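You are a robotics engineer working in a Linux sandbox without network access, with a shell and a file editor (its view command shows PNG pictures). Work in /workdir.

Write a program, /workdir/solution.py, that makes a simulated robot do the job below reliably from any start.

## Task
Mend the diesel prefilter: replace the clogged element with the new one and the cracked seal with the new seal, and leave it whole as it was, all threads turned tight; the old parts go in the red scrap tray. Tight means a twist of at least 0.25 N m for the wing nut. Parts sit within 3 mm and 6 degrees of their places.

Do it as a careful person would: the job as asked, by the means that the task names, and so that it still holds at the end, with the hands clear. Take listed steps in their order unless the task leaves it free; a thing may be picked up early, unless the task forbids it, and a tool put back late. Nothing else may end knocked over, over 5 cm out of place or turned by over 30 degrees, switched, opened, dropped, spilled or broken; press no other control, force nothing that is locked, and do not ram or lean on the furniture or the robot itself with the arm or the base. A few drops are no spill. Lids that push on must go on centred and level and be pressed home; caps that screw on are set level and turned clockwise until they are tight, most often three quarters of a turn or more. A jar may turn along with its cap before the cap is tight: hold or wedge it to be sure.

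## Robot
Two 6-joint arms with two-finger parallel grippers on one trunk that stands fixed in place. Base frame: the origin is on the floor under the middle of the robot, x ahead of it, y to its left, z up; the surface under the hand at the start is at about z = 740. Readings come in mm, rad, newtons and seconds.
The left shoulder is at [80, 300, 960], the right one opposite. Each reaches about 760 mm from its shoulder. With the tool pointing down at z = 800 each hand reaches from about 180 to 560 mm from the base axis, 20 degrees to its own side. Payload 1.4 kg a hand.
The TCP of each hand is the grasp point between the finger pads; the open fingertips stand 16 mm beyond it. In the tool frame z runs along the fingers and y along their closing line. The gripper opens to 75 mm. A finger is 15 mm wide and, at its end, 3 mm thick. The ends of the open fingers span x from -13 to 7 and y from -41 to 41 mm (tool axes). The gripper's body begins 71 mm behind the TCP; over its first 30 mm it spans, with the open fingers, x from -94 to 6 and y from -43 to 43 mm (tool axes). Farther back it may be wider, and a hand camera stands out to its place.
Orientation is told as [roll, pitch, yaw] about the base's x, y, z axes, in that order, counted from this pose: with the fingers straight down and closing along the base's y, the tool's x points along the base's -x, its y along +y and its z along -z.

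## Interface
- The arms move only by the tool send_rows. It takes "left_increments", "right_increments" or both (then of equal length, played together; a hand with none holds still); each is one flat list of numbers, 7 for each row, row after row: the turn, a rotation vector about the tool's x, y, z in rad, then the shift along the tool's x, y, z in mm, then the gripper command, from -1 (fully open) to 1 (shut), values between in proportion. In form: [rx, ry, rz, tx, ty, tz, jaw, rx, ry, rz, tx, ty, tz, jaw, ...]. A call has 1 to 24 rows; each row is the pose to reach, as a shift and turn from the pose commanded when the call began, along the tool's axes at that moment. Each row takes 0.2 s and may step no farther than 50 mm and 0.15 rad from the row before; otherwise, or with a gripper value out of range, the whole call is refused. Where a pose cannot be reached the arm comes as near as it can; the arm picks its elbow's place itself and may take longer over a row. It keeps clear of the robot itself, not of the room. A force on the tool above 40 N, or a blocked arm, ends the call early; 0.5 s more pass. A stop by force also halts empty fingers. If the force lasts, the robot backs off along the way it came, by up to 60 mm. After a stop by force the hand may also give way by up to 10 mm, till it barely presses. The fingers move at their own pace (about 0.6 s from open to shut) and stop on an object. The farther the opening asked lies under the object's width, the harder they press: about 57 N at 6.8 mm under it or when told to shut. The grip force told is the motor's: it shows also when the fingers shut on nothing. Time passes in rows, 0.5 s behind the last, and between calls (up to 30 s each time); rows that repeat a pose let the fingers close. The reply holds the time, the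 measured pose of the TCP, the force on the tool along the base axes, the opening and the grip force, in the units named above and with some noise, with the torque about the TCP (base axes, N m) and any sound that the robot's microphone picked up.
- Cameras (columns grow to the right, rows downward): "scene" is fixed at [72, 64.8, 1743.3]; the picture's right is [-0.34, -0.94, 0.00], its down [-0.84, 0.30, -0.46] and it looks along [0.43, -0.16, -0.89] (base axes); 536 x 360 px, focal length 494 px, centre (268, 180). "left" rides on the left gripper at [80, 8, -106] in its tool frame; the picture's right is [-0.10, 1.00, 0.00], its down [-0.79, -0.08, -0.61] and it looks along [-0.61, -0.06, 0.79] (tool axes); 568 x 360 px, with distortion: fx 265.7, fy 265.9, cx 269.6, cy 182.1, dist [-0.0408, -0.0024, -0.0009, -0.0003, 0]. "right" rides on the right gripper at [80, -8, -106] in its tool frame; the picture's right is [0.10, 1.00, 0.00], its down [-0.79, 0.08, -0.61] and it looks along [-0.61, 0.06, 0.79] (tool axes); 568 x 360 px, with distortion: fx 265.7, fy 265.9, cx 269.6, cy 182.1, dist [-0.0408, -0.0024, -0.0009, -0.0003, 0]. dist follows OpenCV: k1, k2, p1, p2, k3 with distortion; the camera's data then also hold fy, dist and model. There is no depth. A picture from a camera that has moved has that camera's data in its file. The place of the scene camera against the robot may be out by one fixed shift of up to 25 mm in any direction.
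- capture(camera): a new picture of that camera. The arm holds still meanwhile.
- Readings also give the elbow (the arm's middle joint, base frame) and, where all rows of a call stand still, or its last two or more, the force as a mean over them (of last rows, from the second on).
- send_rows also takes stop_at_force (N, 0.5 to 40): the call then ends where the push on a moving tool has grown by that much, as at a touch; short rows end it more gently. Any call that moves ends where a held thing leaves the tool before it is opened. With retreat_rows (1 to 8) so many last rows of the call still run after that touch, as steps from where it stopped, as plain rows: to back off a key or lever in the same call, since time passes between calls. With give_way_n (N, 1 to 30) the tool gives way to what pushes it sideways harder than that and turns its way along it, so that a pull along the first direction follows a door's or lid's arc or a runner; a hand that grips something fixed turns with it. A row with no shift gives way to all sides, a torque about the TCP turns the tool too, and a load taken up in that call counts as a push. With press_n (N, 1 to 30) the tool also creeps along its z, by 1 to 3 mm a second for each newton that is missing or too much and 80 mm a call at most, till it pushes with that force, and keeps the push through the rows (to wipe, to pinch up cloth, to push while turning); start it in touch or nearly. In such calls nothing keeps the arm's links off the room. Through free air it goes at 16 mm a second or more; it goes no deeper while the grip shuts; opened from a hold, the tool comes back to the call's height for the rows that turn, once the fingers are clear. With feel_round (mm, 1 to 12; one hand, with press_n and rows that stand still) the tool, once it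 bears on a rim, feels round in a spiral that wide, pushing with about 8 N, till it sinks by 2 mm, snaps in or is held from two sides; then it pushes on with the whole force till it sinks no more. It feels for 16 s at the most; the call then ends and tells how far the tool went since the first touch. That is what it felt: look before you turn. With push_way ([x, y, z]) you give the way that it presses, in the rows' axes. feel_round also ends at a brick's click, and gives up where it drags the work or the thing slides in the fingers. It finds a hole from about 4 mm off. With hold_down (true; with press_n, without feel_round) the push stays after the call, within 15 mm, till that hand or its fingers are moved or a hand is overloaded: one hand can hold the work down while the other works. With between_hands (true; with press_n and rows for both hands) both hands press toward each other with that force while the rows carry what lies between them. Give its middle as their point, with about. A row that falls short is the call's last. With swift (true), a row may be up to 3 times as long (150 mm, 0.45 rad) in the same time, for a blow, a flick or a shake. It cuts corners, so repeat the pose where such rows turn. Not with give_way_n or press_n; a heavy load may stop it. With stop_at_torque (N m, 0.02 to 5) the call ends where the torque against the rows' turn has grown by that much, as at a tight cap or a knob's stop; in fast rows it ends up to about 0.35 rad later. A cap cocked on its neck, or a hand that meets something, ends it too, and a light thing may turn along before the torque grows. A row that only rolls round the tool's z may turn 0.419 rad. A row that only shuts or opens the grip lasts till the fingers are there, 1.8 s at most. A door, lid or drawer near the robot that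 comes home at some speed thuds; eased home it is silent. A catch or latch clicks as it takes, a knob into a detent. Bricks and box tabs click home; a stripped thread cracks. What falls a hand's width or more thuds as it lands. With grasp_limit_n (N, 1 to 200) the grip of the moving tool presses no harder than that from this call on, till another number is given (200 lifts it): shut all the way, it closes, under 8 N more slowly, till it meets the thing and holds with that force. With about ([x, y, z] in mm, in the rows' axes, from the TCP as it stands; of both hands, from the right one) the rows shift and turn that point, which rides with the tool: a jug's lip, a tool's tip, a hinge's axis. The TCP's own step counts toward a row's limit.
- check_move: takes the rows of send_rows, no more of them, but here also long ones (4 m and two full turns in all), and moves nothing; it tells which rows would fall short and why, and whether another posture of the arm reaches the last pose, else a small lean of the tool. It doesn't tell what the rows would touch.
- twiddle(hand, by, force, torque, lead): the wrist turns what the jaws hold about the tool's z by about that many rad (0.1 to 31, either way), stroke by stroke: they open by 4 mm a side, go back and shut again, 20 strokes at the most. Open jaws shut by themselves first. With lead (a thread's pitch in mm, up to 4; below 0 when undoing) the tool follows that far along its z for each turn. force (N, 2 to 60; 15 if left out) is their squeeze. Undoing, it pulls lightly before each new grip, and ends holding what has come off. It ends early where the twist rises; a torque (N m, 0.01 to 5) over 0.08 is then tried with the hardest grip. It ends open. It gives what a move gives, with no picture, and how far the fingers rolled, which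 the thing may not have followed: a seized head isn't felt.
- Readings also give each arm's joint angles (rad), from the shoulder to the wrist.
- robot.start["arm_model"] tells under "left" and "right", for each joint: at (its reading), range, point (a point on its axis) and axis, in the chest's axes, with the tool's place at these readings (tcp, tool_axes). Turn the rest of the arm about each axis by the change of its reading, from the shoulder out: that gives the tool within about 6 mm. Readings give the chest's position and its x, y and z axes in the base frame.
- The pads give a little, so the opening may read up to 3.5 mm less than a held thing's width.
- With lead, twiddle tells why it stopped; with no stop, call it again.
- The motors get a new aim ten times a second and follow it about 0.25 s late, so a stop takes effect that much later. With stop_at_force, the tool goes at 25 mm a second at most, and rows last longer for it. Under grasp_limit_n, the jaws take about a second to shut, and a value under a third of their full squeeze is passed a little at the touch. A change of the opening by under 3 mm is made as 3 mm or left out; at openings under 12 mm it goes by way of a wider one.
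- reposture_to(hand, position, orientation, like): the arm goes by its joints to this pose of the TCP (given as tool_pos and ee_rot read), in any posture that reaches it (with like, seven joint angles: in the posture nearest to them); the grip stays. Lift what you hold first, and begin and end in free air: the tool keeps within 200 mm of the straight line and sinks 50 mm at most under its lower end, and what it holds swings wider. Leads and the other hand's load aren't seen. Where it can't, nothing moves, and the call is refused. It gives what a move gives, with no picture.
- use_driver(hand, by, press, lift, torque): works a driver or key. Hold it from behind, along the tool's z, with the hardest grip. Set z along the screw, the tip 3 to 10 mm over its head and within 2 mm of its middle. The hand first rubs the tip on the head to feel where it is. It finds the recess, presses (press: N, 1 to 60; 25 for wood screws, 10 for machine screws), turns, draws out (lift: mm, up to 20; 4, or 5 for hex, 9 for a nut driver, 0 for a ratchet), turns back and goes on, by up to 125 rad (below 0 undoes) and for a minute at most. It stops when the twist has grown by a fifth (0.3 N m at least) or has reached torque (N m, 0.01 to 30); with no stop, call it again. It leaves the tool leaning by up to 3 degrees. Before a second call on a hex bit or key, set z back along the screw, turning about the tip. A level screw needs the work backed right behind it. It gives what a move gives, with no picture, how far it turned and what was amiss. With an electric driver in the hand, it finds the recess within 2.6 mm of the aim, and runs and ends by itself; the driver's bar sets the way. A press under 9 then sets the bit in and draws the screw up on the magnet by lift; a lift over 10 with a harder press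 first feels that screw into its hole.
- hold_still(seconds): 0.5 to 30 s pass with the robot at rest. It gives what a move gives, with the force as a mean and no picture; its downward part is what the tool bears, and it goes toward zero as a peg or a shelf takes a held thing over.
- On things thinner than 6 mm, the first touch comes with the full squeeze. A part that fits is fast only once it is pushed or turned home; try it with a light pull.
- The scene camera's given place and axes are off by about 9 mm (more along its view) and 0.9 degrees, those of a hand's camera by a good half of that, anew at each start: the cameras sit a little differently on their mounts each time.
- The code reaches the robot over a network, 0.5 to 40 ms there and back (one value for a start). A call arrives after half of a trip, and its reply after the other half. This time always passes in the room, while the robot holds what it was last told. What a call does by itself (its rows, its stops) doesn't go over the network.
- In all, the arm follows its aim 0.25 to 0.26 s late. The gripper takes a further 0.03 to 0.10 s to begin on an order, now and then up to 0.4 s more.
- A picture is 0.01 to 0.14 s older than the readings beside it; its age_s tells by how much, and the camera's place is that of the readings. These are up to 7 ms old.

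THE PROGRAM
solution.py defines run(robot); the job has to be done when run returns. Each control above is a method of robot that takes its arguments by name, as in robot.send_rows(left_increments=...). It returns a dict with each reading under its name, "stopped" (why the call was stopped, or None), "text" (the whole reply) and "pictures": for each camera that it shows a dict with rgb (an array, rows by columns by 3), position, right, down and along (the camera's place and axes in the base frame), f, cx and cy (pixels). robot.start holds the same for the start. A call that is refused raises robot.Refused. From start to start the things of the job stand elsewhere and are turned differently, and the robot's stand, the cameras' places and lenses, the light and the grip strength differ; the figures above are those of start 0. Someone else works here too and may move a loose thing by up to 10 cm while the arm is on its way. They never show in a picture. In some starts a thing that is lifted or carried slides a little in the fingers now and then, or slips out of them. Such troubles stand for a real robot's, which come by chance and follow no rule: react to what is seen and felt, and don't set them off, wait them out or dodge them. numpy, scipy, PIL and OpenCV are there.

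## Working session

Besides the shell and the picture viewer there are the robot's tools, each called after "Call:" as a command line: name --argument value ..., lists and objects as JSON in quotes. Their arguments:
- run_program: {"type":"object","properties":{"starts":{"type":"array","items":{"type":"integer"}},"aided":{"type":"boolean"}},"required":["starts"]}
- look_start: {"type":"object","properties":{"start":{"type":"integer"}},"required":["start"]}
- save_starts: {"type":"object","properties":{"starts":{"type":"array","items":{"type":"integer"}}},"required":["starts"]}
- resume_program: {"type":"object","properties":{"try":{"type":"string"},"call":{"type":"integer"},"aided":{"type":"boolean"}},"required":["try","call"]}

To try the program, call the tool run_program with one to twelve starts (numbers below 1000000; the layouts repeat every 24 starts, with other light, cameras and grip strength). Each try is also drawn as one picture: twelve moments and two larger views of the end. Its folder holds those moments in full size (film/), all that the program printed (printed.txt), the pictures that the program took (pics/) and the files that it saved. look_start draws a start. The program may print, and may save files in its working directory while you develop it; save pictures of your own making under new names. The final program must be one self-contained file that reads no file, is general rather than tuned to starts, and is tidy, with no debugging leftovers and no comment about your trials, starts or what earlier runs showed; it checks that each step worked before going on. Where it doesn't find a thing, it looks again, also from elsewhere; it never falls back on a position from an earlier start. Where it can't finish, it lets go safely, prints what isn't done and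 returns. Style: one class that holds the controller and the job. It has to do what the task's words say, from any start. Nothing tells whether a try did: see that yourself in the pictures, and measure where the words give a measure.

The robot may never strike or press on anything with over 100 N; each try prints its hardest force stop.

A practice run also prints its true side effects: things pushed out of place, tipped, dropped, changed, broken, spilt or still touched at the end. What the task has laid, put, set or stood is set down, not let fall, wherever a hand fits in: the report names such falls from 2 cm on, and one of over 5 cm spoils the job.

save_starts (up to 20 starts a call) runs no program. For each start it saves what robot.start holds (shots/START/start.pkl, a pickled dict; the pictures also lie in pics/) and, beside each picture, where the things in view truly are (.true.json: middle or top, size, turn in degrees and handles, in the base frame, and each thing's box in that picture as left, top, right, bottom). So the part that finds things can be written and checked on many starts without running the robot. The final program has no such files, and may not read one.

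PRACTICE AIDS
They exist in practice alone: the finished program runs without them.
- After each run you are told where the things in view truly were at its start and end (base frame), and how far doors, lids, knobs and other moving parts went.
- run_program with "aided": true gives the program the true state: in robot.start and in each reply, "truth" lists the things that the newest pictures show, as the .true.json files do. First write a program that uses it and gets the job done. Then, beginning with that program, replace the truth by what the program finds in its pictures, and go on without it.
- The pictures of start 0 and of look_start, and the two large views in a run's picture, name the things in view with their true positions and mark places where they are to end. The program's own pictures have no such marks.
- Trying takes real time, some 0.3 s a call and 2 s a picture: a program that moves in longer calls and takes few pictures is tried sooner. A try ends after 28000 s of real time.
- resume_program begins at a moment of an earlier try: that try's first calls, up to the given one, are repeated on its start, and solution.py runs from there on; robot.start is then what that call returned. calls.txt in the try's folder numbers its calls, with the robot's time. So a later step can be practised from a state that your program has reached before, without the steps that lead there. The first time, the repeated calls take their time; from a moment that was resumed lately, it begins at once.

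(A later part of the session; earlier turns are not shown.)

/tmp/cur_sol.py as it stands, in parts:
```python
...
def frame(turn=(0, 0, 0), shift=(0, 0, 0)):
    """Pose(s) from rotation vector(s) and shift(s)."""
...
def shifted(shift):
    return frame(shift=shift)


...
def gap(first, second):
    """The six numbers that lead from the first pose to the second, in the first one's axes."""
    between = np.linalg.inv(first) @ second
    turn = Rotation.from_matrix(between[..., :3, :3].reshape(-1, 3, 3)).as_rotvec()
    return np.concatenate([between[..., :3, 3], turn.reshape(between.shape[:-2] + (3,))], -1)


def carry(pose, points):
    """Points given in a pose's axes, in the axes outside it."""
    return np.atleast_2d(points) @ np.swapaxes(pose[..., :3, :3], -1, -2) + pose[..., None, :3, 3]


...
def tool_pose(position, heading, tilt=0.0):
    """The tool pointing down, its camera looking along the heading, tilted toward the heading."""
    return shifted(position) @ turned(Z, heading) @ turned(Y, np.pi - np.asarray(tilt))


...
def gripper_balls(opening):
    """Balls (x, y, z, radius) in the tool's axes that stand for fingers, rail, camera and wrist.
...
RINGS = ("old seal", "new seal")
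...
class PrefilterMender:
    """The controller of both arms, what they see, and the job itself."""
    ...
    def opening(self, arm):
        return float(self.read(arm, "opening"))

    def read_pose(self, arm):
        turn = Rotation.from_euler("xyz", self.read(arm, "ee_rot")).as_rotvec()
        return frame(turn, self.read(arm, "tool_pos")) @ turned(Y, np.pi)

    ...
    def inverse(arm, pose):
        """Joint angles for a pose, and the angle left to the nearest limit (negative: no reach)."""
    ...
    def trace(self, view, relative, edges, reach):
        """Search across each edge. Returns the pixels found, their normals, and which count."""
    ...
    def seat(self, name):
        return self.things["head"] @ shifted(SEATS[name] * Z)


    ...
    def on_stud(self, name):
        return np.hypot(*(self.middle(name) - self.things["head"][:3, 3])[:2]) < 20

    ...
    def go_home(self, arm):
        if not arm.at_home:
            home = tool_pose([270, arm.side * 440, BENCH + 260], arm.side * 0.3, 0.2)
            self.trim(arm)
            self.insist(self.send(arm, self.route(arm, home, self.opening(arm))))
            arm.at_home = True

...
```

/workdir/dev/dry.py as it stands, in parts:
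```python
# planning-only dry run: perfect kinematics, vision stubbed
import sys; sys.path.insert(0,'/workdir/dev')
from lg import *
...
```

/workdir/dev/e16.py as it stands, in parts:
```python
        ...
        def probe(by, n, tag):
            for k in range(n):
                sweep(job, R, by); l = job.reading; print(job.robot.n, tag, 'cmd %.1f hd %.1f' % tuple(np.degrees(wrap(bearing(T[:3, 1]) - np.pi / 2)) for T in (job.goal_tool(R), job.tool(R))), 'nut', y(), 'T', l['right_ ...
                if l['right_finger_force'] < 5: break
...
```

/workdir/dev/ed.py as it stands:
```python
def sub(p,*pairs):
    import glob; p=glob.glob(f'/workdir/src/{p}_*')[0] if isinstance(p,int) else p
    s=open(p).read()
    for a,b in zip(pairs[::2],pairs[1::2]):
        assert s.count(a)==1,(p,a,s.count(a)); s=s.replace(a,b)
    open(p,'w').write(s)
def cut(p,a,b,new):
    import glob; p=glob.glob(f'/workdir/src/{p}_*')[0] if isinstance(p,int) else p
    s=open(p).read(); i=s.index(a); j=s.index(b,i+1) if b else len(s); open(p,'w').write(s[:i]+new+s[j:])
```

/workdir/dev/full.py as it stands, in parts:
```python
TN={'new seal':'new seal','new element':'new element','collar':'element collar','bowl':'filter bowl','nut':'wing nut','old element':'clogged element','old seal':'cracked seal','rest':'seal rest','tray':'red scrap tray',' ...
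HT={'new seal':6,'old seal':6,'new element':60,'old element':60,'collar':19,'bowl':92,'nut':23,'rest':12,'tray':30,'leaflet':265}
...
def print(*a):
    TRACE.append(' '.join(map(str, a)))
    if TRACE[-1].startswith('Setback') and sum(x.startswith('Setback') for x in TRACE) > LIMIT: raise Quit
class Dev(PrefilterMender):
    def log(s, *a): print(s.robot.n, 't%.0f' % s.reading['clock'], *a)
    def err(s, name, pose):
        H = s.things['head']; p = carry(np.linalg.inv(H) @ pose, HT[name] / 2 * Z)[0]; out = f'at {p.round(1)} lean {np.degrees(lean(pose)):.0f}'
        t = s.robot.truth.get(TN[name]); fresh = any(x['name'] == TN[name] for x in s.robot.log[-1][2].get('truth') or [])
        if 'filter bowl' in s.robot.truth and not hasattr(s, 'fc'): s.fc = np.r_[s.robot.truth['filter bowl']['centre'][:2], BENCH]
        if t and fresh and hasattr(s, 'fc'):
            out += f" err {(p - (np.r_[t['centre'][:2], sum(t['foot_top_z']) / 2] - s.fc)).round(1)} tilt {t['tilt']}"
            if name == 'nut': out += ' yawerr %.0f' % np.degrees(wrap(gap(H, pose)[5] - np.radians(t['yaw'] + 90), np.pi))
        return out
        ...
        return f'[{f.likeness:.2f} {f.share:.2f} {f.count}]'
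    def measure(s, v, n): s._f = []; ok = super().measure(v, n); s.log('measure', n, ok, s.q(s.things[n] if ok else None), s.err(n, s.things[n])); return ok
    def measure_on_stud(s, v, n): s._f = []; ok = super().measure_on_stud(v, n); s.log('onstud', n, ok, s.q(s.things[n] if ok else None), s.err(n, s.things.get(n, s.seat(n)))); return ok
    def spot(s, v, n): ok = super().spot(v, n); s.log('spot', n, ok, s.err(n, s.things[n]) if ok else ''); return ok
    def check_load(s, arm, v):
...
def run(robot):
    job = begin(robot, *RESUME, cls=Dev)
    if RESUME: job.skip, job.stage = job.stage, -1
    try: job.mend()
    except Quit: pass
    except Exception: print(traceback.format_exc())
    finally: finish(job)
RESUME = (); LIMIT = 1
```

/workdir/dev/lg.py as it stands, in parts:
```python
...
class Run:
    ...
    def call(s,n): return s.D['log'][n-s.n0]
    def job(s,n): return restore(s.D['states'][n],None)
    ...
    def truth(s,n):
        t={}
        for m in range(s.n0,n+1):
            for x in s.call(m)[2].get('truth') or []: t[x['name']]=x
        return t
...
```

```bash
cd /workdir && python3 - <<'E'
import sys; sys.path.insert(0,'/workdir/dev')
from ed import *
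sub('dev/full.py',"s.err(n, s.things[n])); return ok\n    def measure_on","s.err(n, s.things[n])); return s.cheat(n, ok)\n    def measure_on",
"s.err(n, s.things.get(n, s.seat(n)))); return ok\n",'''s.err(n, s.things.get(n, s.seat(n)))); return s.cheat(n, ok)
    def cheat(s, n, ok):
        t = s.robot.truth.get(TN[n])
        if not CHEAT or not t or t['tilt'] > 2: return ok
        P = s.things['head'] @ frame(Z * np.radians(t['yaw'] + 90), np.r_[t['centre'][:2], sum(t['foot_top_z']) / 2 - HT[n] / 2] - s.fc)
        if not ok or (n in RINGS and s.on_stud(n)): s.things[n] = P
        return True
''',"LIMIT = 1","LIMIT = 3; CHEAT = True")
E
dev/mk full.py
```

```text
(no output)
```

Call:
run_program --starts '[121,122,123,128,131,133,134,143]' --aided true

```text
start 121: the program ran to its end; ended at 902 s after 643 calls; force stops 0; side effects: none; picture: runs/041_start121/film.png
truly, at the start (base frame, mm): new seal middle [419.0, -300.0, 755.0], turned -125.0 degrees; new element middle [442.0, -158.0, 770.0], turned 75.0 degrees; filter bowl middle [400.0, -50.0, 842.0], turned -90.0 degrees; wing nut middle [400.0, -50.0, 899.0], turned -90.0 degrees; clogged element middle [400.0, -50.0, 833.0], turned -90.0 degrees; cracked seal middle [400.0, -50.0, 793.0], turned -90.0 degrees; scrap top [400.0, 220.0, 744.0], turned -90.0 degrees; seal rest middle [419.0, -300.0, 746.0], turned -125.0 degrees; red scrap tray middle [400.0, 220.0, 755.0], turned -90.0 degrees; leaflet middle [666.0, -55.0, 873.0], turned -91.0 degrees
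truly, at the end (base frame, mm): new seal middle [400.0, -50.0, 793.0], turned -52.0 degrees; new element middle [400.0, -50.0, 833.0], turned 138.0 degrees; element collar middle [400.0, -49.0, 872.0], turned -90.0 degrees; filter bowl middle [400.0, -51.0, 842.0], turned -105.0 degrees; wing nut middle [229.0, -154.0, 749.0], turned -96.0 degrees; clogged element middle [397.0, 167.0, 774.0], turned -64.0 degrees; cracked seal middle [424.0, 269.0, 747.0], turned -82.0 degrees; scrap top [400.0, 220.0, 744.0], turned -90.0 degrees; red scrap tray middle [400.0, 220.0, 755.0], turned -90.0 degrees; seal rest middle [419.0, -300.0, 746.0], turned -125.0 degrees; leaflet middle [666.0, -55.0, 873.0], turned -91.0 degrees
t=902 Setback: the nut is nowhere to be seen | Setback: the nut is nowhere to be seen | Setback: the nut is nowhere to be seen | Setback: the nut is nowhere to be seen

start 122: the program ran to its end; ended at 854 s after 518 calls; force stops 1, the hardest at 46 N; side effects: none; picture: runs/041_start122/film.png
truly, at the start (base frame, mm): new seal middle [486.0, -179.0, 755.0], turned -99.0 degrees; new element middle [475.0, 150.0, 770.0], turned -39.0 degrees; element collar middle [450.0, 50.0, 872.0], turned -90.0 degrees; filter bowl middle [450.0, 50.0, 842.0], turned -90.0 degrees; wing nut middle [450.0, 50.0, 899.0], turned -90.0 degrees; clogged element middle [450.0, 50.0, 833.0], turned -90.0 degrees; cracked seal middle [450.0, 50.0, 793.0], turned -90.0 degrees; scrap top [450.0, 320.0, 744.0], turned -90.0 degrees; red scrap tray middle [450.0, 320.0, 755.0], turned -90.0 degrees; seal rest middle [486.0, -179.0, 746.0], turned -99.0 degrees; leaflet middle [675.0, 84.0, 873.0], turned -102.0 degrees
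truly, at the end (base frame, mm): new seal middle [450.0, 50.0, 793.0], turned -51.0 degrees; new element middle [450.0, 50.0, 833.0], turned -69.0 degrees; filter bowl middle [451.0, 51.0, 842.0], turned -88.0 degrees; wing nut middle [450.0, 50.0, 900.0], turned -110.0 degrees; clogged element middle [454.0, 366.0, 774.0], turned 16.0 degrees; cracked seal middle [476.0, 298.0, 747.0], turned -26.0 degrees; scrap top [450.0, 320.0, 744.0], turned -90.0 degrees; red scrap tray middle [450.0, 320.0, 755.0], turned -90.0 degrees; seal rest middle [487.0, -179.0, 746.0], turned -99.0 degrees
t=854 Setback: a move was stopped: out of reach | Setback: the new seal is not home in its seat | The filter is mended.

start 123: the program ran to its end; ended at 826 s after 500 calls; force stops 0; side effects: none; picture: runs/041_start123/film.png
truly, at the start (base frame, mm): new seal middle [270.0, -262.0, 755.0], turned -112.0 degrees; new element middle [286.0, -176.0, 770.0], turned 70.0 degrees; element collar middle [400.0, -100.0, 872.0], turned -90.0 degrees; filter bowl middle [400.0, -100.0, 842.0], turned -90.0 degrees; wing nut middle [400.0, -100.0, 899.0], turned -90.0 degrees; clogged element middle [400.0, -100.0, 833.0], turned -90.0 degrees; cracked seal middle [400.0, -100.0, 793.0], turned -90.0 degrees; scrap top [400.0, 170.0, 744.0], turned -90.0 degrees; red scrap tray middle [400.0, 170.0, 755.0], turned -90.0 degrees; seal rest middle [270.0, -262.0, 746.0], turned -112.0 degrees; leaflet middle [652.0, -167.0, 873.0], turned -74.0 degrees
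truly, at the end (base frame, mm): new seal middle [400.0, -99.0, 793.0], turned -161.0 degrees; new element middle [400.0, -100.0, 833.0], turned 5.0 degrees; element collar middle [400.0, -100.0, 872.0], turned -57.0 degrees; filter bowl middle [400.0, -100.0, 842.0], turned -60.0 degrees; clogged element middle [400.0, 120.0, 774.0], turned -39.0 degrees; cracked seal middle [419.0, 216.0, 747.0], turned -84.0 degrees; scrap top [400.0, 170.0, 744.0], turned -90.0 degrees; seal rest middle [269.0, -262.0, 746.0], turned -113.0 degrees; red scrap tray middle [400.0, 170.0, 755.0], turned -90.0 degrees
t=826 Setback: the fingers did not get hold of the collar | The filter is mended.

start 128: the program ran to its end; ended at 475 s after 306 calls; force stops 0; side effects: none; picture: runs/041_start128/film.png
truly, at the start (base frame, mm): new seal middle [288.0, -197.0, 755.0], turned -93.0 degrees; new element middle [544.0, -343.0, 770.0], turned -120.0 degrees; element collar middle [450.0, -50.0, 872.0], turned -90.0 degrees; filter bowl middle [450.0, -50.0, 842.0], turned -90.0 degrees; wing nut middle [450.0, -50.0, 899.0], turned -90.0 degrees; clogged element middle [450.0, -50.0, 833.0], turned -90.0 degrees; cracked seal middle [450.0, -50.0, 793.0], turned -90.0 degrees; scrap top [450.0, 220.0, 744.0], turned -90.0 degrees; red scrap tray middle [450.0, 220.0, 755.0], turned -90.0 degrees; seal rest middle [288.0, -197.0, 746.0], turned -93.0 degrees; leaflet middle [744.0, 29.0, 873.0], turned -100.0 degrees
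truly, at the end (base frame, mm): new seal middle [288.0, -197.0, 755.0], turned -93.0 degrees; new element middle [544.0, -343.0, 770.0], turned -120.0 degrees; element collar middle [283.0, 36.0, 749.0], turned -63.0 degrees; filter bowl middle [430.0, -259.0, 786.0], turned -154.0 degrees; wing nut middle [292.0, -54.0, 752.0], turned -65.0 degrees; clogged element middle [449.0, 170.0, 774.0], turned -67.0 degrees; cracked seal middle [479.0, 272.0, 747.0], turned -116.0 degrees; scrap top [450.0, 220.0, 744.0], turned -90.0 degrees; seal rest middle [288.0, -197.0, 746.0], turned -93.0 degrees; red scrap tray middle [450.0, 220.0, 755.0], turned -90.0 degrees
t=475 Setback: the old seal has slipped out of the fingers | Setback: a move was stopped: out of reach | Setback: a move was stopped: out of reach | Setback: a move was stopped: out of reach

start 131: the program ran to its end; ended at 851 s after 550 calls; force stops 0; side effects: none; picture: runs/041_start131/film.png
truly, at the start (base frame, mm): new seal middle [490.0, -374.0, 755.0], turned -72.0 degrees; new element middle [406.0, -264.0, 770.0], turned -155.0 degrees; filter bowl middle [500.0, -150.0, 842.0], turned -90.0 degrees; wing nut middle [500.0, -150.0, 899.0], turned -90.0 degrees; clogged element middle [500.0, -150.0, 833.0], turned -90.0 degrees; cracked seal middle [500.0, -150.0, 793.0], turned -90.0 degrees; scrap top [500.0, 120.0, 744.0], turned -90.0 degrees; seal rest middle [490.0, -374.0, 746.0], turned -72.0 degrees; red scrap tray middle [500.0, 120.0, 755.0], turned -90.0 degrees; leaflet middle [708.0, -65.0, 873.0], turned -99.0 degrees
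truly, at the end (base frame, mm): new seal middle [500.0, -150.0, 793.0], turned -64.0 degrees; new element middle [500.0, -150.0, 833.0], turned -89.0 degrees; element collar middle [500.0, -149.0, 872.0], turned -42.0 degrees; filter bowl middle [500.0, -150.0, 842.0], turned -105.0 degrees; wing nut middle [500.0, -150.0, 900.0], turned -64.0 degrees; clogged element middle [503.0, 71.0, 774.0], turned -47.0 degrees; cracked seal middle [523.0, 174.0, 747.0], turned -61.0 degrees; scrap top [500.0, 120.0, 744.0], turned -90.0 degrees; seal rest middle [490.0, -374.0, 746.0], turned -72.0 degrees
t=851 Setback: the new seal is not home in its seat | Setback: the fingers did not get hold of the collar | The filter is mended.

start 133: the program ran to its end; ended at 901 s after 578 calls; force stops 1, the hardest at 44 N; side effects: none; picture: runs/041_start133/film.png
truly, at the start (base frame, mm): new seal middle [286.0, -172.0, 755.0], turned -57.0 degrees; new element middle [225.0, -47.0, 770.0], turned -166.0 degrees; filter bowl middle [400.0, 50.0, 842.0], turned -90.0 degrees; wing nut middle [400.0, 50.0, 899.0], turned -90.0 degrees; clogged element middle [400.0, 50.0, 833.0], turned -90.0 degrees; cracked seal middle [400.0, 50.0, 793.0], turned -90.0 degrees; scrap top [400.0, 320.0, 744.0], turned -90.0 degrees; red scrap tray middle [400.0, 320.0, 755.0], turned -90.0 degrees; seal rest middle [286.0, -172.0, 746.0], turned -57.0 degrees; leaflet middle [597.0, 75.0, 873.0], turned -84.0 degrees
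truly, at the end (base frame, mm): new seal middle [401.0, 51.0, 793.0], turned -45.0 degrees; new element middle [400.0, 50.0, 833.0], turned -57.0 degrees; filter bowl middle [399.0, 51.0, 842.0], turned -135.0 degrees; wing nut middle [400.0, 50.0, 900.0], turned -109.0 degrees; clogged element middle [401.0, 267.0, 774.0], turned -124.0 degrees; cracked seal middle [419.0, 371.0, 747.0], turned -108.0 degrees; scrap top [400.0, 320.0, 744.0], turned -90.0 degrees; red scrap tray middle [400.0, 320.0, 755.0], turned -90.0 degrees; seal rest middle [286.0, -172.0, 746.0], turned -57.0 degrees
t=901 Setback: a move was stopped: stopped in row 2 (left hand): the force o | The filter is mended.

start 134: the program ran to its end; ended at 442 s after 270 calls; force stops 0; side effects: none; picture: runs/041_start134/film.png
truly, at the start (base frame, mm): new seal middle [273.0, -70.0, 755.0], turned -122.0 degrees; new element middle [521.0, 61.0, 770.0], turned -180.0 degrees; filter bowl middle [450.0, 50.0, 842.0], turned -90.0 degrees; wing nut middle [450.0, 50.0, 899.0], turned -90.0 degrees; clogged element middle [450.0, 50.0, 833.0], turned -90.0 degrees; cracked seal middle [450.0, 50.0, 793.0], turned -90.0 degrees; scrap top [450.0, 320.0, 744.0], turned -90.0 degrees; red scrap tray middle [450.0, 320.0, 755.0], turned -90.0 degrees; seal rest middle [273.0, -70.0, 746.0], turned -122.0 degrees; leaflet middle [720.0, 34.0, 873.0], turned -109.0 degrees
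truly, at the end (base frame, mm): new seal middle [273.0, -70.0, 755.0], turned -122.0 degrees; new element middle [521.0, 61.0, 770.0], turned -179.0 degrees; element collar middle [320.0, 326.0, 749.0], turned -133.0 degrees; filter bowl middle [276.0, 186.0, 786.0], turned -163.0 degrees; wing nut middle [294.0, 57.0, 752.0], turned 180.0 degrees; clogged element middle [447.0, 368.0, 774.0], turned 32.0 degrees; cracked seal middle [430.0, 294.0, 747.0], turned 140.0 degrees; scrap top [452.0, 321.0, 744.0], turned -89.0 degrees; seal rest middle [273.0, -70.0, 746.0], turned -122.0 degrees; red scrap tray middle [452.0, 321.0, 755.0], turned -89.0 degrees
t=442 Setback: a move was stopped: out of reach | Setback: a move was stopped: out of reach | Setback: a move was stopped: out of reach | Setback: a move was stopped: out of reach

start 143: the program ran to its end; ended at 1010 s after 706 calls; force stops 0; side effects: none; picture: runs/041_start143/film.png
truly, at the start (base frame, mm): new seal middle [434.0, -236.0, 755.0], turned -71.0 degrees; new element middle [529.0, -236.0, 770.0], turned 93.0 degrees; filter bowl middle [400.0, -50.0, 842.0], turned -90.0 degrees; wing nut middle [400.0, -50.0, 899.0], turned -90.0 degrees; clogged element middle [400.0, -50.0, 833.0], turned -90.0 degrees; cracked seal middle [400.0, -50.0, 793.0], turned -90.0 degrees; scrap top [400.0, 220.0, 744.0], turned -90.0 degrees; seal rest middle [434.0, -236.0, 746.0], turned -71.0 degrees; red scrap tray middle [400.0, 220.0, 755.0], turned -90.0 degrees; leaflet middle [697.0, -74.0, 873.0], turned -100.0 degrees
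truly, at the end (base frame, mm): new seal middle [400.0, -50.0, 793.0], turned -63.0 degrees; new element middle [400.0, -50.0, 833.0], turned 123.0 degrees; filter bowl middle [400.0, -50.0, 842.0], turned -60.0 degrees; wing nut middle [400.0, -50.0, 900.0], turned -32.0 degrees; clogged element middle [405.0, 175.0, 774.0], turned -45.0 degrees; cracked seal middle [427.0, 267.0, 747.0], turned -70.0 degrees; scrap top [400.0, 220.0, 744.0], turned -90.0 degrees; seal rest middle [435.0, -232.0, 746.0], turned -71.0 degrees; red scrap tray middle [400.0, 220.0, 755.0], turned -90.0 degrees
t=1010 Setback: the new seal does not go over the stud | Setback: the new seal does not go over the stud | The filter is mended.
```

```bash
cd /workdir
cat > dev/tb <<'E'
#!/bin/bash
# troubles of runs matching $1
for d in /workdir/runs/$1*; do echo "## ${d##*/}"; grep -E -B${2:-0} '^Setback|!!|FAILED|Error' $d/trace.txt | grep -v -E 'torque grew|^--|^Setback: a move' | cut -c1-${3:-210} | head -${4:-8}; done
E
chmod +x dev/tb; dev/tb 041 0 260 7
```

```text
## 041_start121
404 t595 settle FAILED [-0.48 -0.19  1.16]
440 t634 !!  heard: thud @ let_go/let_go/jaws
Setback: the nut is nowhere to be seen
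Setback: the nut is nowhere to be seen
Setback: the nut is nowhere to be seen
Setback: the nut is nowhere to be seen
## 041_start122
153 t262 !!  left hand out of reach, approached as far as the arm can: row 2 (row 2: the arm would meet the robot's body; short by 8.0 mm and 0.0 rad) @ transfer/set_down/glide
293 t454 !! stopped in row 6 (left hand): the force on the tool passed its limit at 46 N (th @ persist/fit_new_seal/glide
Setback: the new seal is not home in its seat
415 t624 settle FAILED [-1.05  0.03  0.55]
## 041_start123
Setback: the fingers did not get hold of the collar
## 041_start128
232 t364 !! stopped in row 7 (left hand): the held thing left the tool; the commanded pose i @ pick/pick/glide
Setback: the old seal has slipped out of the fingers
274 t437 !!  right hand out of reach, approached as far as the arm can: row 3 (row 3: the arm would meet the robot's body; short by 5.0 mm and 0.0 rad) @ pick/lower/glide
286 t453 !!  right hand out of reach, approached as far as the arm can: row 1 (row 1: the arm would meet the robot's body; short by 8.0 mm and 0.017 rad) @ pick/pick/glide
297 t468 !!  right hand out of reach, approached as far as the arm can: row 1 (row 1: the arm would meet the robot's body; short by 6.0 mm and 0.017 rad) @ lower/settle/settle
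298 t468 !!  right hand out of reach, approached as far as the arm can: row 1 (row 1: the arm would meet the robot's body; short by 5.0 mm and 0.017 rad) @ lower/settle/settle
299 t469 !!  right hand out of reach, approached as far as the arm can: row 1 (row 1: the arm would meet the robot's body; short by 4.0 mm and 0.017 rad) @ lower/settle/settle
## 041_start131
257 t388 settle FAILED [ 0.81 -0.62 -1.85]
Setback: the new seal is not home in its seat
Setback: the fingers did not get hold of the collar
542 t836 settle FAILED [0.9  0.48 0.7 ]
## 041_start133
227 t353 settle FAILED [-0.06 -1.39  2.2 ]
228 t354 !! stopped in row 2 (left hand): the force on the tool passed its limit at 44 N (th @ pick/pick/glide
322 t470 settle FAILED [-0.93  0.72 -0.25]
418 t595 settle FAILED [ 0.47 -0.66  1.24]
## 041_start134
249 t402 !!  left hand out of reach, approached as far as the arm can: row 3 (row 3: the arm would meet the robot's body; short by 9.0 mm and 0.0 rad) @ pick/lower/glide
256 t416 !!  left hand out of reach, approached as far as the arm can: row 20 (row 20: the arm would meet the robot's body; short by 16.0 mm and 0.0 rad) @ pick/pick/travel
260 t427 !!  left hand out of reach, approached as far as the arm can: row 17 (row 17: the arm would meet the robot's body; short by 14.0 mm and 0.0 rad) @ pick/pick/travel
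267 t440 !!  left hand out of reach, approached as far as the arm can: row 3 (row 3: the arm would meet the robot's body; short by 10.0 mm and 0.0 rad) @ pick/lower/glide
## 041_start143
319 t471 settle FAILED [1.13 0.09 1.  ]
335 t482 settle FAILED [ 0.7  -0.4   0.35]
345 t490 settle FAILED [ 0.78 -0.05  0.21]
Setback: the new seal does not go over the stud
382 t521 settle FAILED [-0.83 -0.61 -1.49]
392 t528 settle FAILED [-0.53 -0.66  0.24]
402 t536 settle FAILED [-1.69 -0.75  0.24]
```

```bash
cd /workdir && f(){ echo "## $1"; awk -v a=$2 -v b=$3 '$1+0>=a && $1+0<=b' runs/041_start$1/trace.txt | cut -c1-150; }; f 121 425 452; f 122 270 296; f 133 205 236; f 128 212 240; f 143 305 335; grep -B4 "not get hold" runs/041_start1{23,31}/trace.txt -h | cut -c1-150
```

```text
## 121
428 t620 picked 44.9
431 t626 load nut [0.71 0.94 45] change 0.7 1 open 44.9 at [ -2.3   0.3 183.7] lean 1 err [ 2.7  2.3 -2.8] tilt 0 yawerr 0
438 t632 let go nut off [-1.  -0.7  1.8] F [2.7 1.7 5.5]
440 t634 !!  heard: thud @ let_go/let_go/jaws
445 t638 head right False shift 0.0
445 t638 onstud nut False [-0.22 0.20 11] at [  0.   0. 167.] lean 0 err [171. 104. 158.] tilt 90 yawerr 36
448 t641 onstud nut False [-0.22 0.15 9] at [  0.   0. 167.] lean 0 err [171. 104. 158.] tilt 90 yawerr 36
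451 t645 onstud nut False [-0.22 0.21 12] at [  0.   0. 167.] lean 0 err [171. 104. 158.] tilt 90 yawerr 36
## 122
270 t422 load new seal [0.71 0.86 44] change 0.1 0 open 7.3 at [-0.3 -0.5 73.6] lean 0 err [-2.3  1.5  3.6] tilt 2
272 t424 let go new seal off [ 0.2 -0.4  3.4] F [-3.   1.7  2.4]
279 t433 onstud new seal True [0.90 0.98 59] at [ 2.1 -1.9 61.4] lean 8 err [ 1.1 -0.9 -1.1] tilt 8
293 t454 !! stopped in row 6 (left hand): the force on the tool passed its limit at 46 N (th @ persist/fit_new_seal/glide
## 133
211 t331 onstud old seal True [0.66 0.72 47] at [ 1.2  1.4 62.5] lean 5 err [ 1.2 -0.6 -0. ] tilt 7
211 t331 == STEP transfer old seal tray
214 t336 measure tray True [0.76 0.98 57] at [ -0.  269.9  18.1] lean 1 err [-0.  -0.1  3.1] tilt 0
217 t340 onstud old seal True [0.64 0.70 31] at [-1.   1.4 59.3] lean 53 err [-1.  -0.6 -3.2] tilt 7
217 t340 PICK old seal left grip 0 cost 12.3
227 t353 settle FAILED [-0.06 -1.39  2.2 ]
228 t354 !! stopped in row 2 (left hand): the force on the tool passed its limit at 44 N (th @ pick/pick/glide
234 t362 measure tray True [0.78 0.84 49] at [  0.1 269.7  17.9] lean 1 err [ 0.1 -0.3  2.9] tilt 0
## 128
217 t338 onstud old seal True [0.57 0.65 47] at [-2.2 -0.8 62.6] lean 6 err [-1.2 -1.8  0.1] tilt 4
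217 t338 == STEP transfer old seal tray
221 t347 measure tray True [0.73 0.86 49] at [  0.5 273.   18. ] lean 1 err [0.5 3.  3. ] tilt 0
224 t351 onstud old seal True [0.70 0.60 43] at [-0.9  0.2 61.2] lean 8 err [ 0.1 -0.8 -1.3] tilt 4
224 t351 PICK old seal left grip 1 cost 11.1
232 t364 !! stopped in row 7 (left hand): the held thing left the tool; the commanded pose i @ pick/pick/glide
235 t368 measure tray True [0.77 0.70 39] at [  2.  273.4  17.7] lean 1 err [2.  3.4 2.7] tilt 0
238 t373 onstud old seal True [0.65 0.69 47] at [-0.7 11.8 60. ] lean 34 err [-0.7 -0.2  0.5] tilt 33
238 t373 PICK old seal left grip 3 cost 11.6
## 143
313 t466 load new seal [0.61 0.90 38] change 0.2 0 open 7.8 at [ 1.7  1.9 75.5] lean 0 err [-3.3 -3.1  3.5] tilt 1
319 t471 settle FAILED [1.13 0.09 1.  ]
323 t473 load new seal [0.61 0.86 36] change 0.3 0 open 7.8 at [-3.5  1.2 74.7] lean 0 err [-3.5 -3.8  3.7] tilt 1
329 t478 load new seal [0.61 0.88 37] change 0.2 0 open 7.8 at [-2.5 -1.8 74.8] lean 1 err [-3.5 -3.8  3.8] tilt 2
335 t482 settle FAILED [ 0.7  -0.4   0.35]
333 t510 == STEP transfer collar stud
336 t514 measure collar True [0.90 0.95 73] at [-126.6  155.8    7. ] lean 0 err [ 1.4  1.8 -2.5] tilt 0
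336 t514 PICK collar right grip 2 cost 3.2
339 t518 measure collar True [0.86 0.89 68] at [-125.8  155.4    8.3] lean 0 err [ 2.2  1.4 -1.2] tilt 0
Setback: the fingers did not get hold of the collar
--
367 t545 == STEP transfer collar stud
370 t549 measure collar True [0.93 0.96 74] at [-110.8 -220.2    6.9] lean 0 err [ 2.2 -0.2 -2.6] tilt 0
370 t549 PICK collar right grip 2 cost 3.4
373 t552 measure collar True [0.86 0.88 67] at [-110.2 -221.5    7.7] lean 0 err [ 2.8 -1.5 -1.8] tilt 0
Setback: the fingers did not get hold of the collar
```

```bash
cd /workdir && cat > /tmp/a.py <<'E'
import sys; sys.path.insert(0,'/workdir/dev')
from lg import *
for run in (122,128,134):
    r=Run(f'041_start{run}')
    for n in range(1,r.D['n']+1):
        o=r.call(n)[2]
        if 'out of reach' in o['text']:
            j=r.job(n); arm=j.arms['left_increments' in r.call(n)[1]]; j.reading=o; T=j.read_pose(arm); B=gripper_balls(j.opening(arm)); P=carry(T,B[:,:3]); k=(P[:,0]-B[:,3]).argmin()
            print(run,n,arm.name,'tcp',T[:3,3].round(),'x_in_tool',T[0,:3],'ball',B[k],'at',P[k].round(),'xmin %.0f'%(P[k,0]-B[k,3]),'wrist',carry(T,arm.wrist)[0].round())
print(arm.wrist,arm.links)
E
python3 /tmp/a.py
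```

```text
122 153 left tcp [277. 120. 769.] x_in_tool [-0.84 -0.51  0.21] ball [  85.   14. -120.   20.] at [174.  76. 865.] xmin 154 wrist [279. 121. 941.]
128 274 right tcp [ 255. -176.  778.] x_in_tool [-0.57 -0.66  0.5 ] ball [  85.   14. -120.   20.] at [ 137. -198.  865.] xmin 117 wrist [196. -82. 910.]
128 286 right tcp [ 254. -172.  776.] x_in_tool [-0.56 -0.66  0.5 ] ball [  85.   14. -120.   20.] at [ 137. -196.  863.] xmin 117 wrist [196. -81. 910.]
128 297 right tcp [ 253. -175.  777.] x_in_tool [-0.57 -0.66  0.49] ball [  85.   14. -120.   20.] at [ 136. -197.  865.] xmin 116 wrist [197. -81. 909.]
128 298 right tcp [ 253. -175.  777.] x_in_tool [-0.57 -0.66  0.49] ball [  85.   14. -120.   20.] at [ 136. -197.  865.] xmin 116 wrist [197. -81. 909.]
128 299 right tcp [ 253. -175.  777.] x_in_tool [-0.57 -0.66  0.49] ball [  85.   14. -120.   20.] at [ 136. -197.  865.] xmin 116 wrist [197. -81. 909.]
128 300 right tcp [ 253. -175.  777.] x_in_tool [-0.57 -0.66  0.49] ball [  85.   14. -120.   20.] at [ 136. -197.  865.] xmin 116 wrist [197. -81. 909.]
128 301 right tcp [ 253. -175.  777.] x_in_tool [-0.57 -0.66  0.49] ball [  85.   14. -120.   20.] at [ 136. -197.  865.] xmin 116 wrist [197. -81. 909.]
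128 302 right tcp [ 253. -175.  777.] x_in_tool [-0.57 -0.66  0.49] ball [  85.   14. -120.   20.] at [ 136. -197.  865.] xmin 116 wrist [197. -81. 909.]
128 303 right tcp [ 253. -175.  777.] x_in_tool [-0.57 -0.66  0.49] ball [  85.   14. -120.   20.] at [ 136. -197.  865.] xmin 116 wrist [197. -81. 909.]
134 249 left tcp [256. -44. 797.] x_in_tool [-0.97 -0.17  0.19] ball [  85.   14. -120.   20.] at [149.  20. 876.] xmin 129 wrist [267.  72. 924.]
134 256 left tcp [250. -53. 867.] x_in_tool [0.97 0.19 0.17] ball [ -45.    0. -220.   45.] at [ 169.   77. 1031.] xmin 124 wrist [179.  43. 991.]
134 260 left tcp [253. -52. 866.] x_in_tool [0.97 0.19 0.16] ball [ -45.    0. -220.   45.] at [ 174.   79. 1031.] xmin 129 wrist [183.  44. 991.]
134 267 left tcp [252. -44. 796.] x_in_tool [-0.97 -0.18  0.18] ball [  85.   14. -120.   20.] at [146.  21. 877.] xmin 126 wrist [266.  72. 923.]
[ -44.02    0.01 -166.3 ] [ 20.   264.04 252.27  73.98]
```

```bash
cd /workdir && cat > dev/e18.py <<'E'
def run(robot):
    job = PrefilterMender(robot); rng = np.random.default_rng(0); out = []
    for arm in job.arms: job.go_home(arm)
    while len(out) < 700:
        arm = job.arms[len(out) % 2]; y, z = arm.side * rng.uniform(-260, 480), rng.uniform(750, 1080)
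        T = shifted([0, y, z]) @ frame(np.r_[rng.normal(size=2) * .45, 0]) @ tool_pose([0, 0, 0], rng.uniform(-3, 3))
        P = shifted(np.outer(np.linspace(400, 147, 24), X)) @ T; room = job.inverse(arm, P)[1]; n = np.argmax(np.r_[room, -1] < .05)
        if n < 12: continue
        rows = gap(arm.aim, P[:n]); o = robot.check_move(**{arm.name + '_increments': np.c_[rows[:, 3:], rows[:, :3], -np.ones(n)].ravel().tolist()})
        out.append((arm.name, P[:n], o['text']))
    pickle.dump(out, open('probe.pkl', 'wb'))
E
dev/mk e18.py
```

```text
(no output)
```

Call:
run_program --starts '[16]' --aided true

```text
start 16: the program ran to its end; ended at 24 s after 702 calls; force stops 0; side effects: none; picture: runs/042_start16/film.png
truly, at the start (base frame, mm): new seal middle [362.0, -267.0, 755.0], turned -73.0 degrees; new element middle [391.0, -376.0, 770.0], turned 51.0 degrees; element collar middle [400.0, -100.0, 872.0], turned -90.0 degrees; filter bowl middle [400.0, -100.0, 842.0], turned -90.0 degrees; wing nut middle [400.0, -100.0, 899.0], turned -90.0 degrees; clogged element middle [400.0, -100.0, 833.0], turned -90.0 degrees; cracked seal middle [400.0, -100.0, 793.0], turned -90.0 degrees; scrap top [400.0, 170.0, 744.0], turned -90.0 degrees; seal rest middle [362.0, -267.0, 746.0], turned -73.0 degrees; red scrap tray middle [400.0, 170.0, 755.0], turned -90.0 degrees; leaflet middle [626.0, 26.0, 873.0], turned -86.0 degrees
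truly, at the end (base frame, mm): new seal middle [362.0, -267.0, 755.0], turned -73.0 degrees; new element middle [391.0, -376.0, 770.0], turned 51.0 degrees; filter bowl middle [400.0, -100.0, 842.0], turned -90.0 degrees; wing nut middle [400.0, -100.0, 899.0], turned -90.0 degrees; clogged element middle [400.0, -100.0, 833.0], turned -90.0 degrees; cracked seal middle [400.0, -100.0, 793.0], turned -90.0 degrees; scrap top [400.0, 170.0, 744.0], turned -90.0 degrees; seal rest middle [362.0, -267.0, 746.0], turned -73.0 degrees; red scrap tray middle [400.0, 170.0, 755.0], turned -90.0 degrees
```

```bash
cd /workdir && python3 -c "
import pickle,re,collections
D=pickle.load(open('runs/042_start16/probe.pkl','rb'))
print([d[2][:420] for d in D[:3]])
print(collections.Counter(re.sub(r'[-\d.]+','#',m) for d in D for m in re.findall(r'row \d+: ([^;)]*)',d[2])))"
```

```text
["right hand would fall short: row 18, 19, 20, 21, 22, 23, 24 (row 18: the arm would meet the robot's body; short by 4.0 mm and 0.0 rad; no clear posture reaches the last pose from here)", "left hand would fall short: row 20, 21, 22, 23, 24 (row 20: the arm would meet the robot's body; short by 8.0 mm and 0.0 rad; no clear posture reaches the last pose from here; it does with the tool turned by [-0.506, 0.035, -0.122] rad about the base axes)", "right hand would fall short: row 22, 23, 24 (row 22: the arm would meet the robot's body; short by 5.0 mm and 0.0 rad; no clear posture reaches the last pose from here; it does with the tool turned by [-0.087, 0.524, -0.017] rad about the base axes)"]
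Counter({"the arm would meet the robot's body": 435, 'joint # at its end (# is at the shoulder': 2, 'the arm would meet the other arm': 1})
```

```bash
cd /workdir && wc -l src/*.py dev/* && ls runs | tail -20
```

```text
    94 src/10_head.py
   142 src/20_shapes.py
   205 src/25_parts.py
    60 src/27_grips.py
   250 src/30_class.py
   283 src/40_vision.py
   184 src/45_find.py
   177 src/50_plan.py
   157 src/60_handle.py
   251 src/70_job.py
     4 src/90_run.py
    57 dev/dry.py
     3 dev/dryall
    26 dev/e1.py
    28 dev/e10.py
    21 dev/e11.py
    19 dev/e12.py
    12 dev/e13.py
    23 dev/e14.py
    16 dev/e15.py
    18 dev/e16.py
    15 dev/e17.py
    11 dev/e18.py
    19 dev/e2.py
    18 dev/e3.py
    12 dev/e4.py
    16 dev/e5.py
    15 dev/e6.py
    44 dev/e7.py
    23 dev/e8.py
    38 dev/e9.py
     9 dev/ed.py
    26 dev/finger.pkl
    32 dev/fitkin.py
    35 dev/fitkin2.py
    66 dev/full.py
   102 dev/geo.py
    21 dev/geo1.py
    21 dev/geo2.py
    47 dev/geo3.py
    40 dev/kin.py
    42 dev/lg.py
    30 dev/lib0.py
    37 dev/lib1.py
     2 dev/mk
    21 dev/mont.py
    18 dev/ortho.py
    46 dev/rec.py
    64 dev/sfm.py
    76 dev/sfm_004_start1.pkl
    86 dev/sfm_004_start1f.pkl
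     3 dev/tb
     9 dev/true4.pkl
    13 dev/true4b.pkl
    16 dev/v1.py
    10 dev/v2.py
    24 dev/v3.py
    36 dev/vis0.py
    41 dev/x1.py
  3214 total
038_start109
038_start110
038_start111
038_start113
038_start115
038_start117
038_start118
039_start0
039_start16
040_start0
040_start16
041_start121
041_start122
041_start123
041_start128
041_start131
041_start133
041_start134
041_start143
042_start16
```

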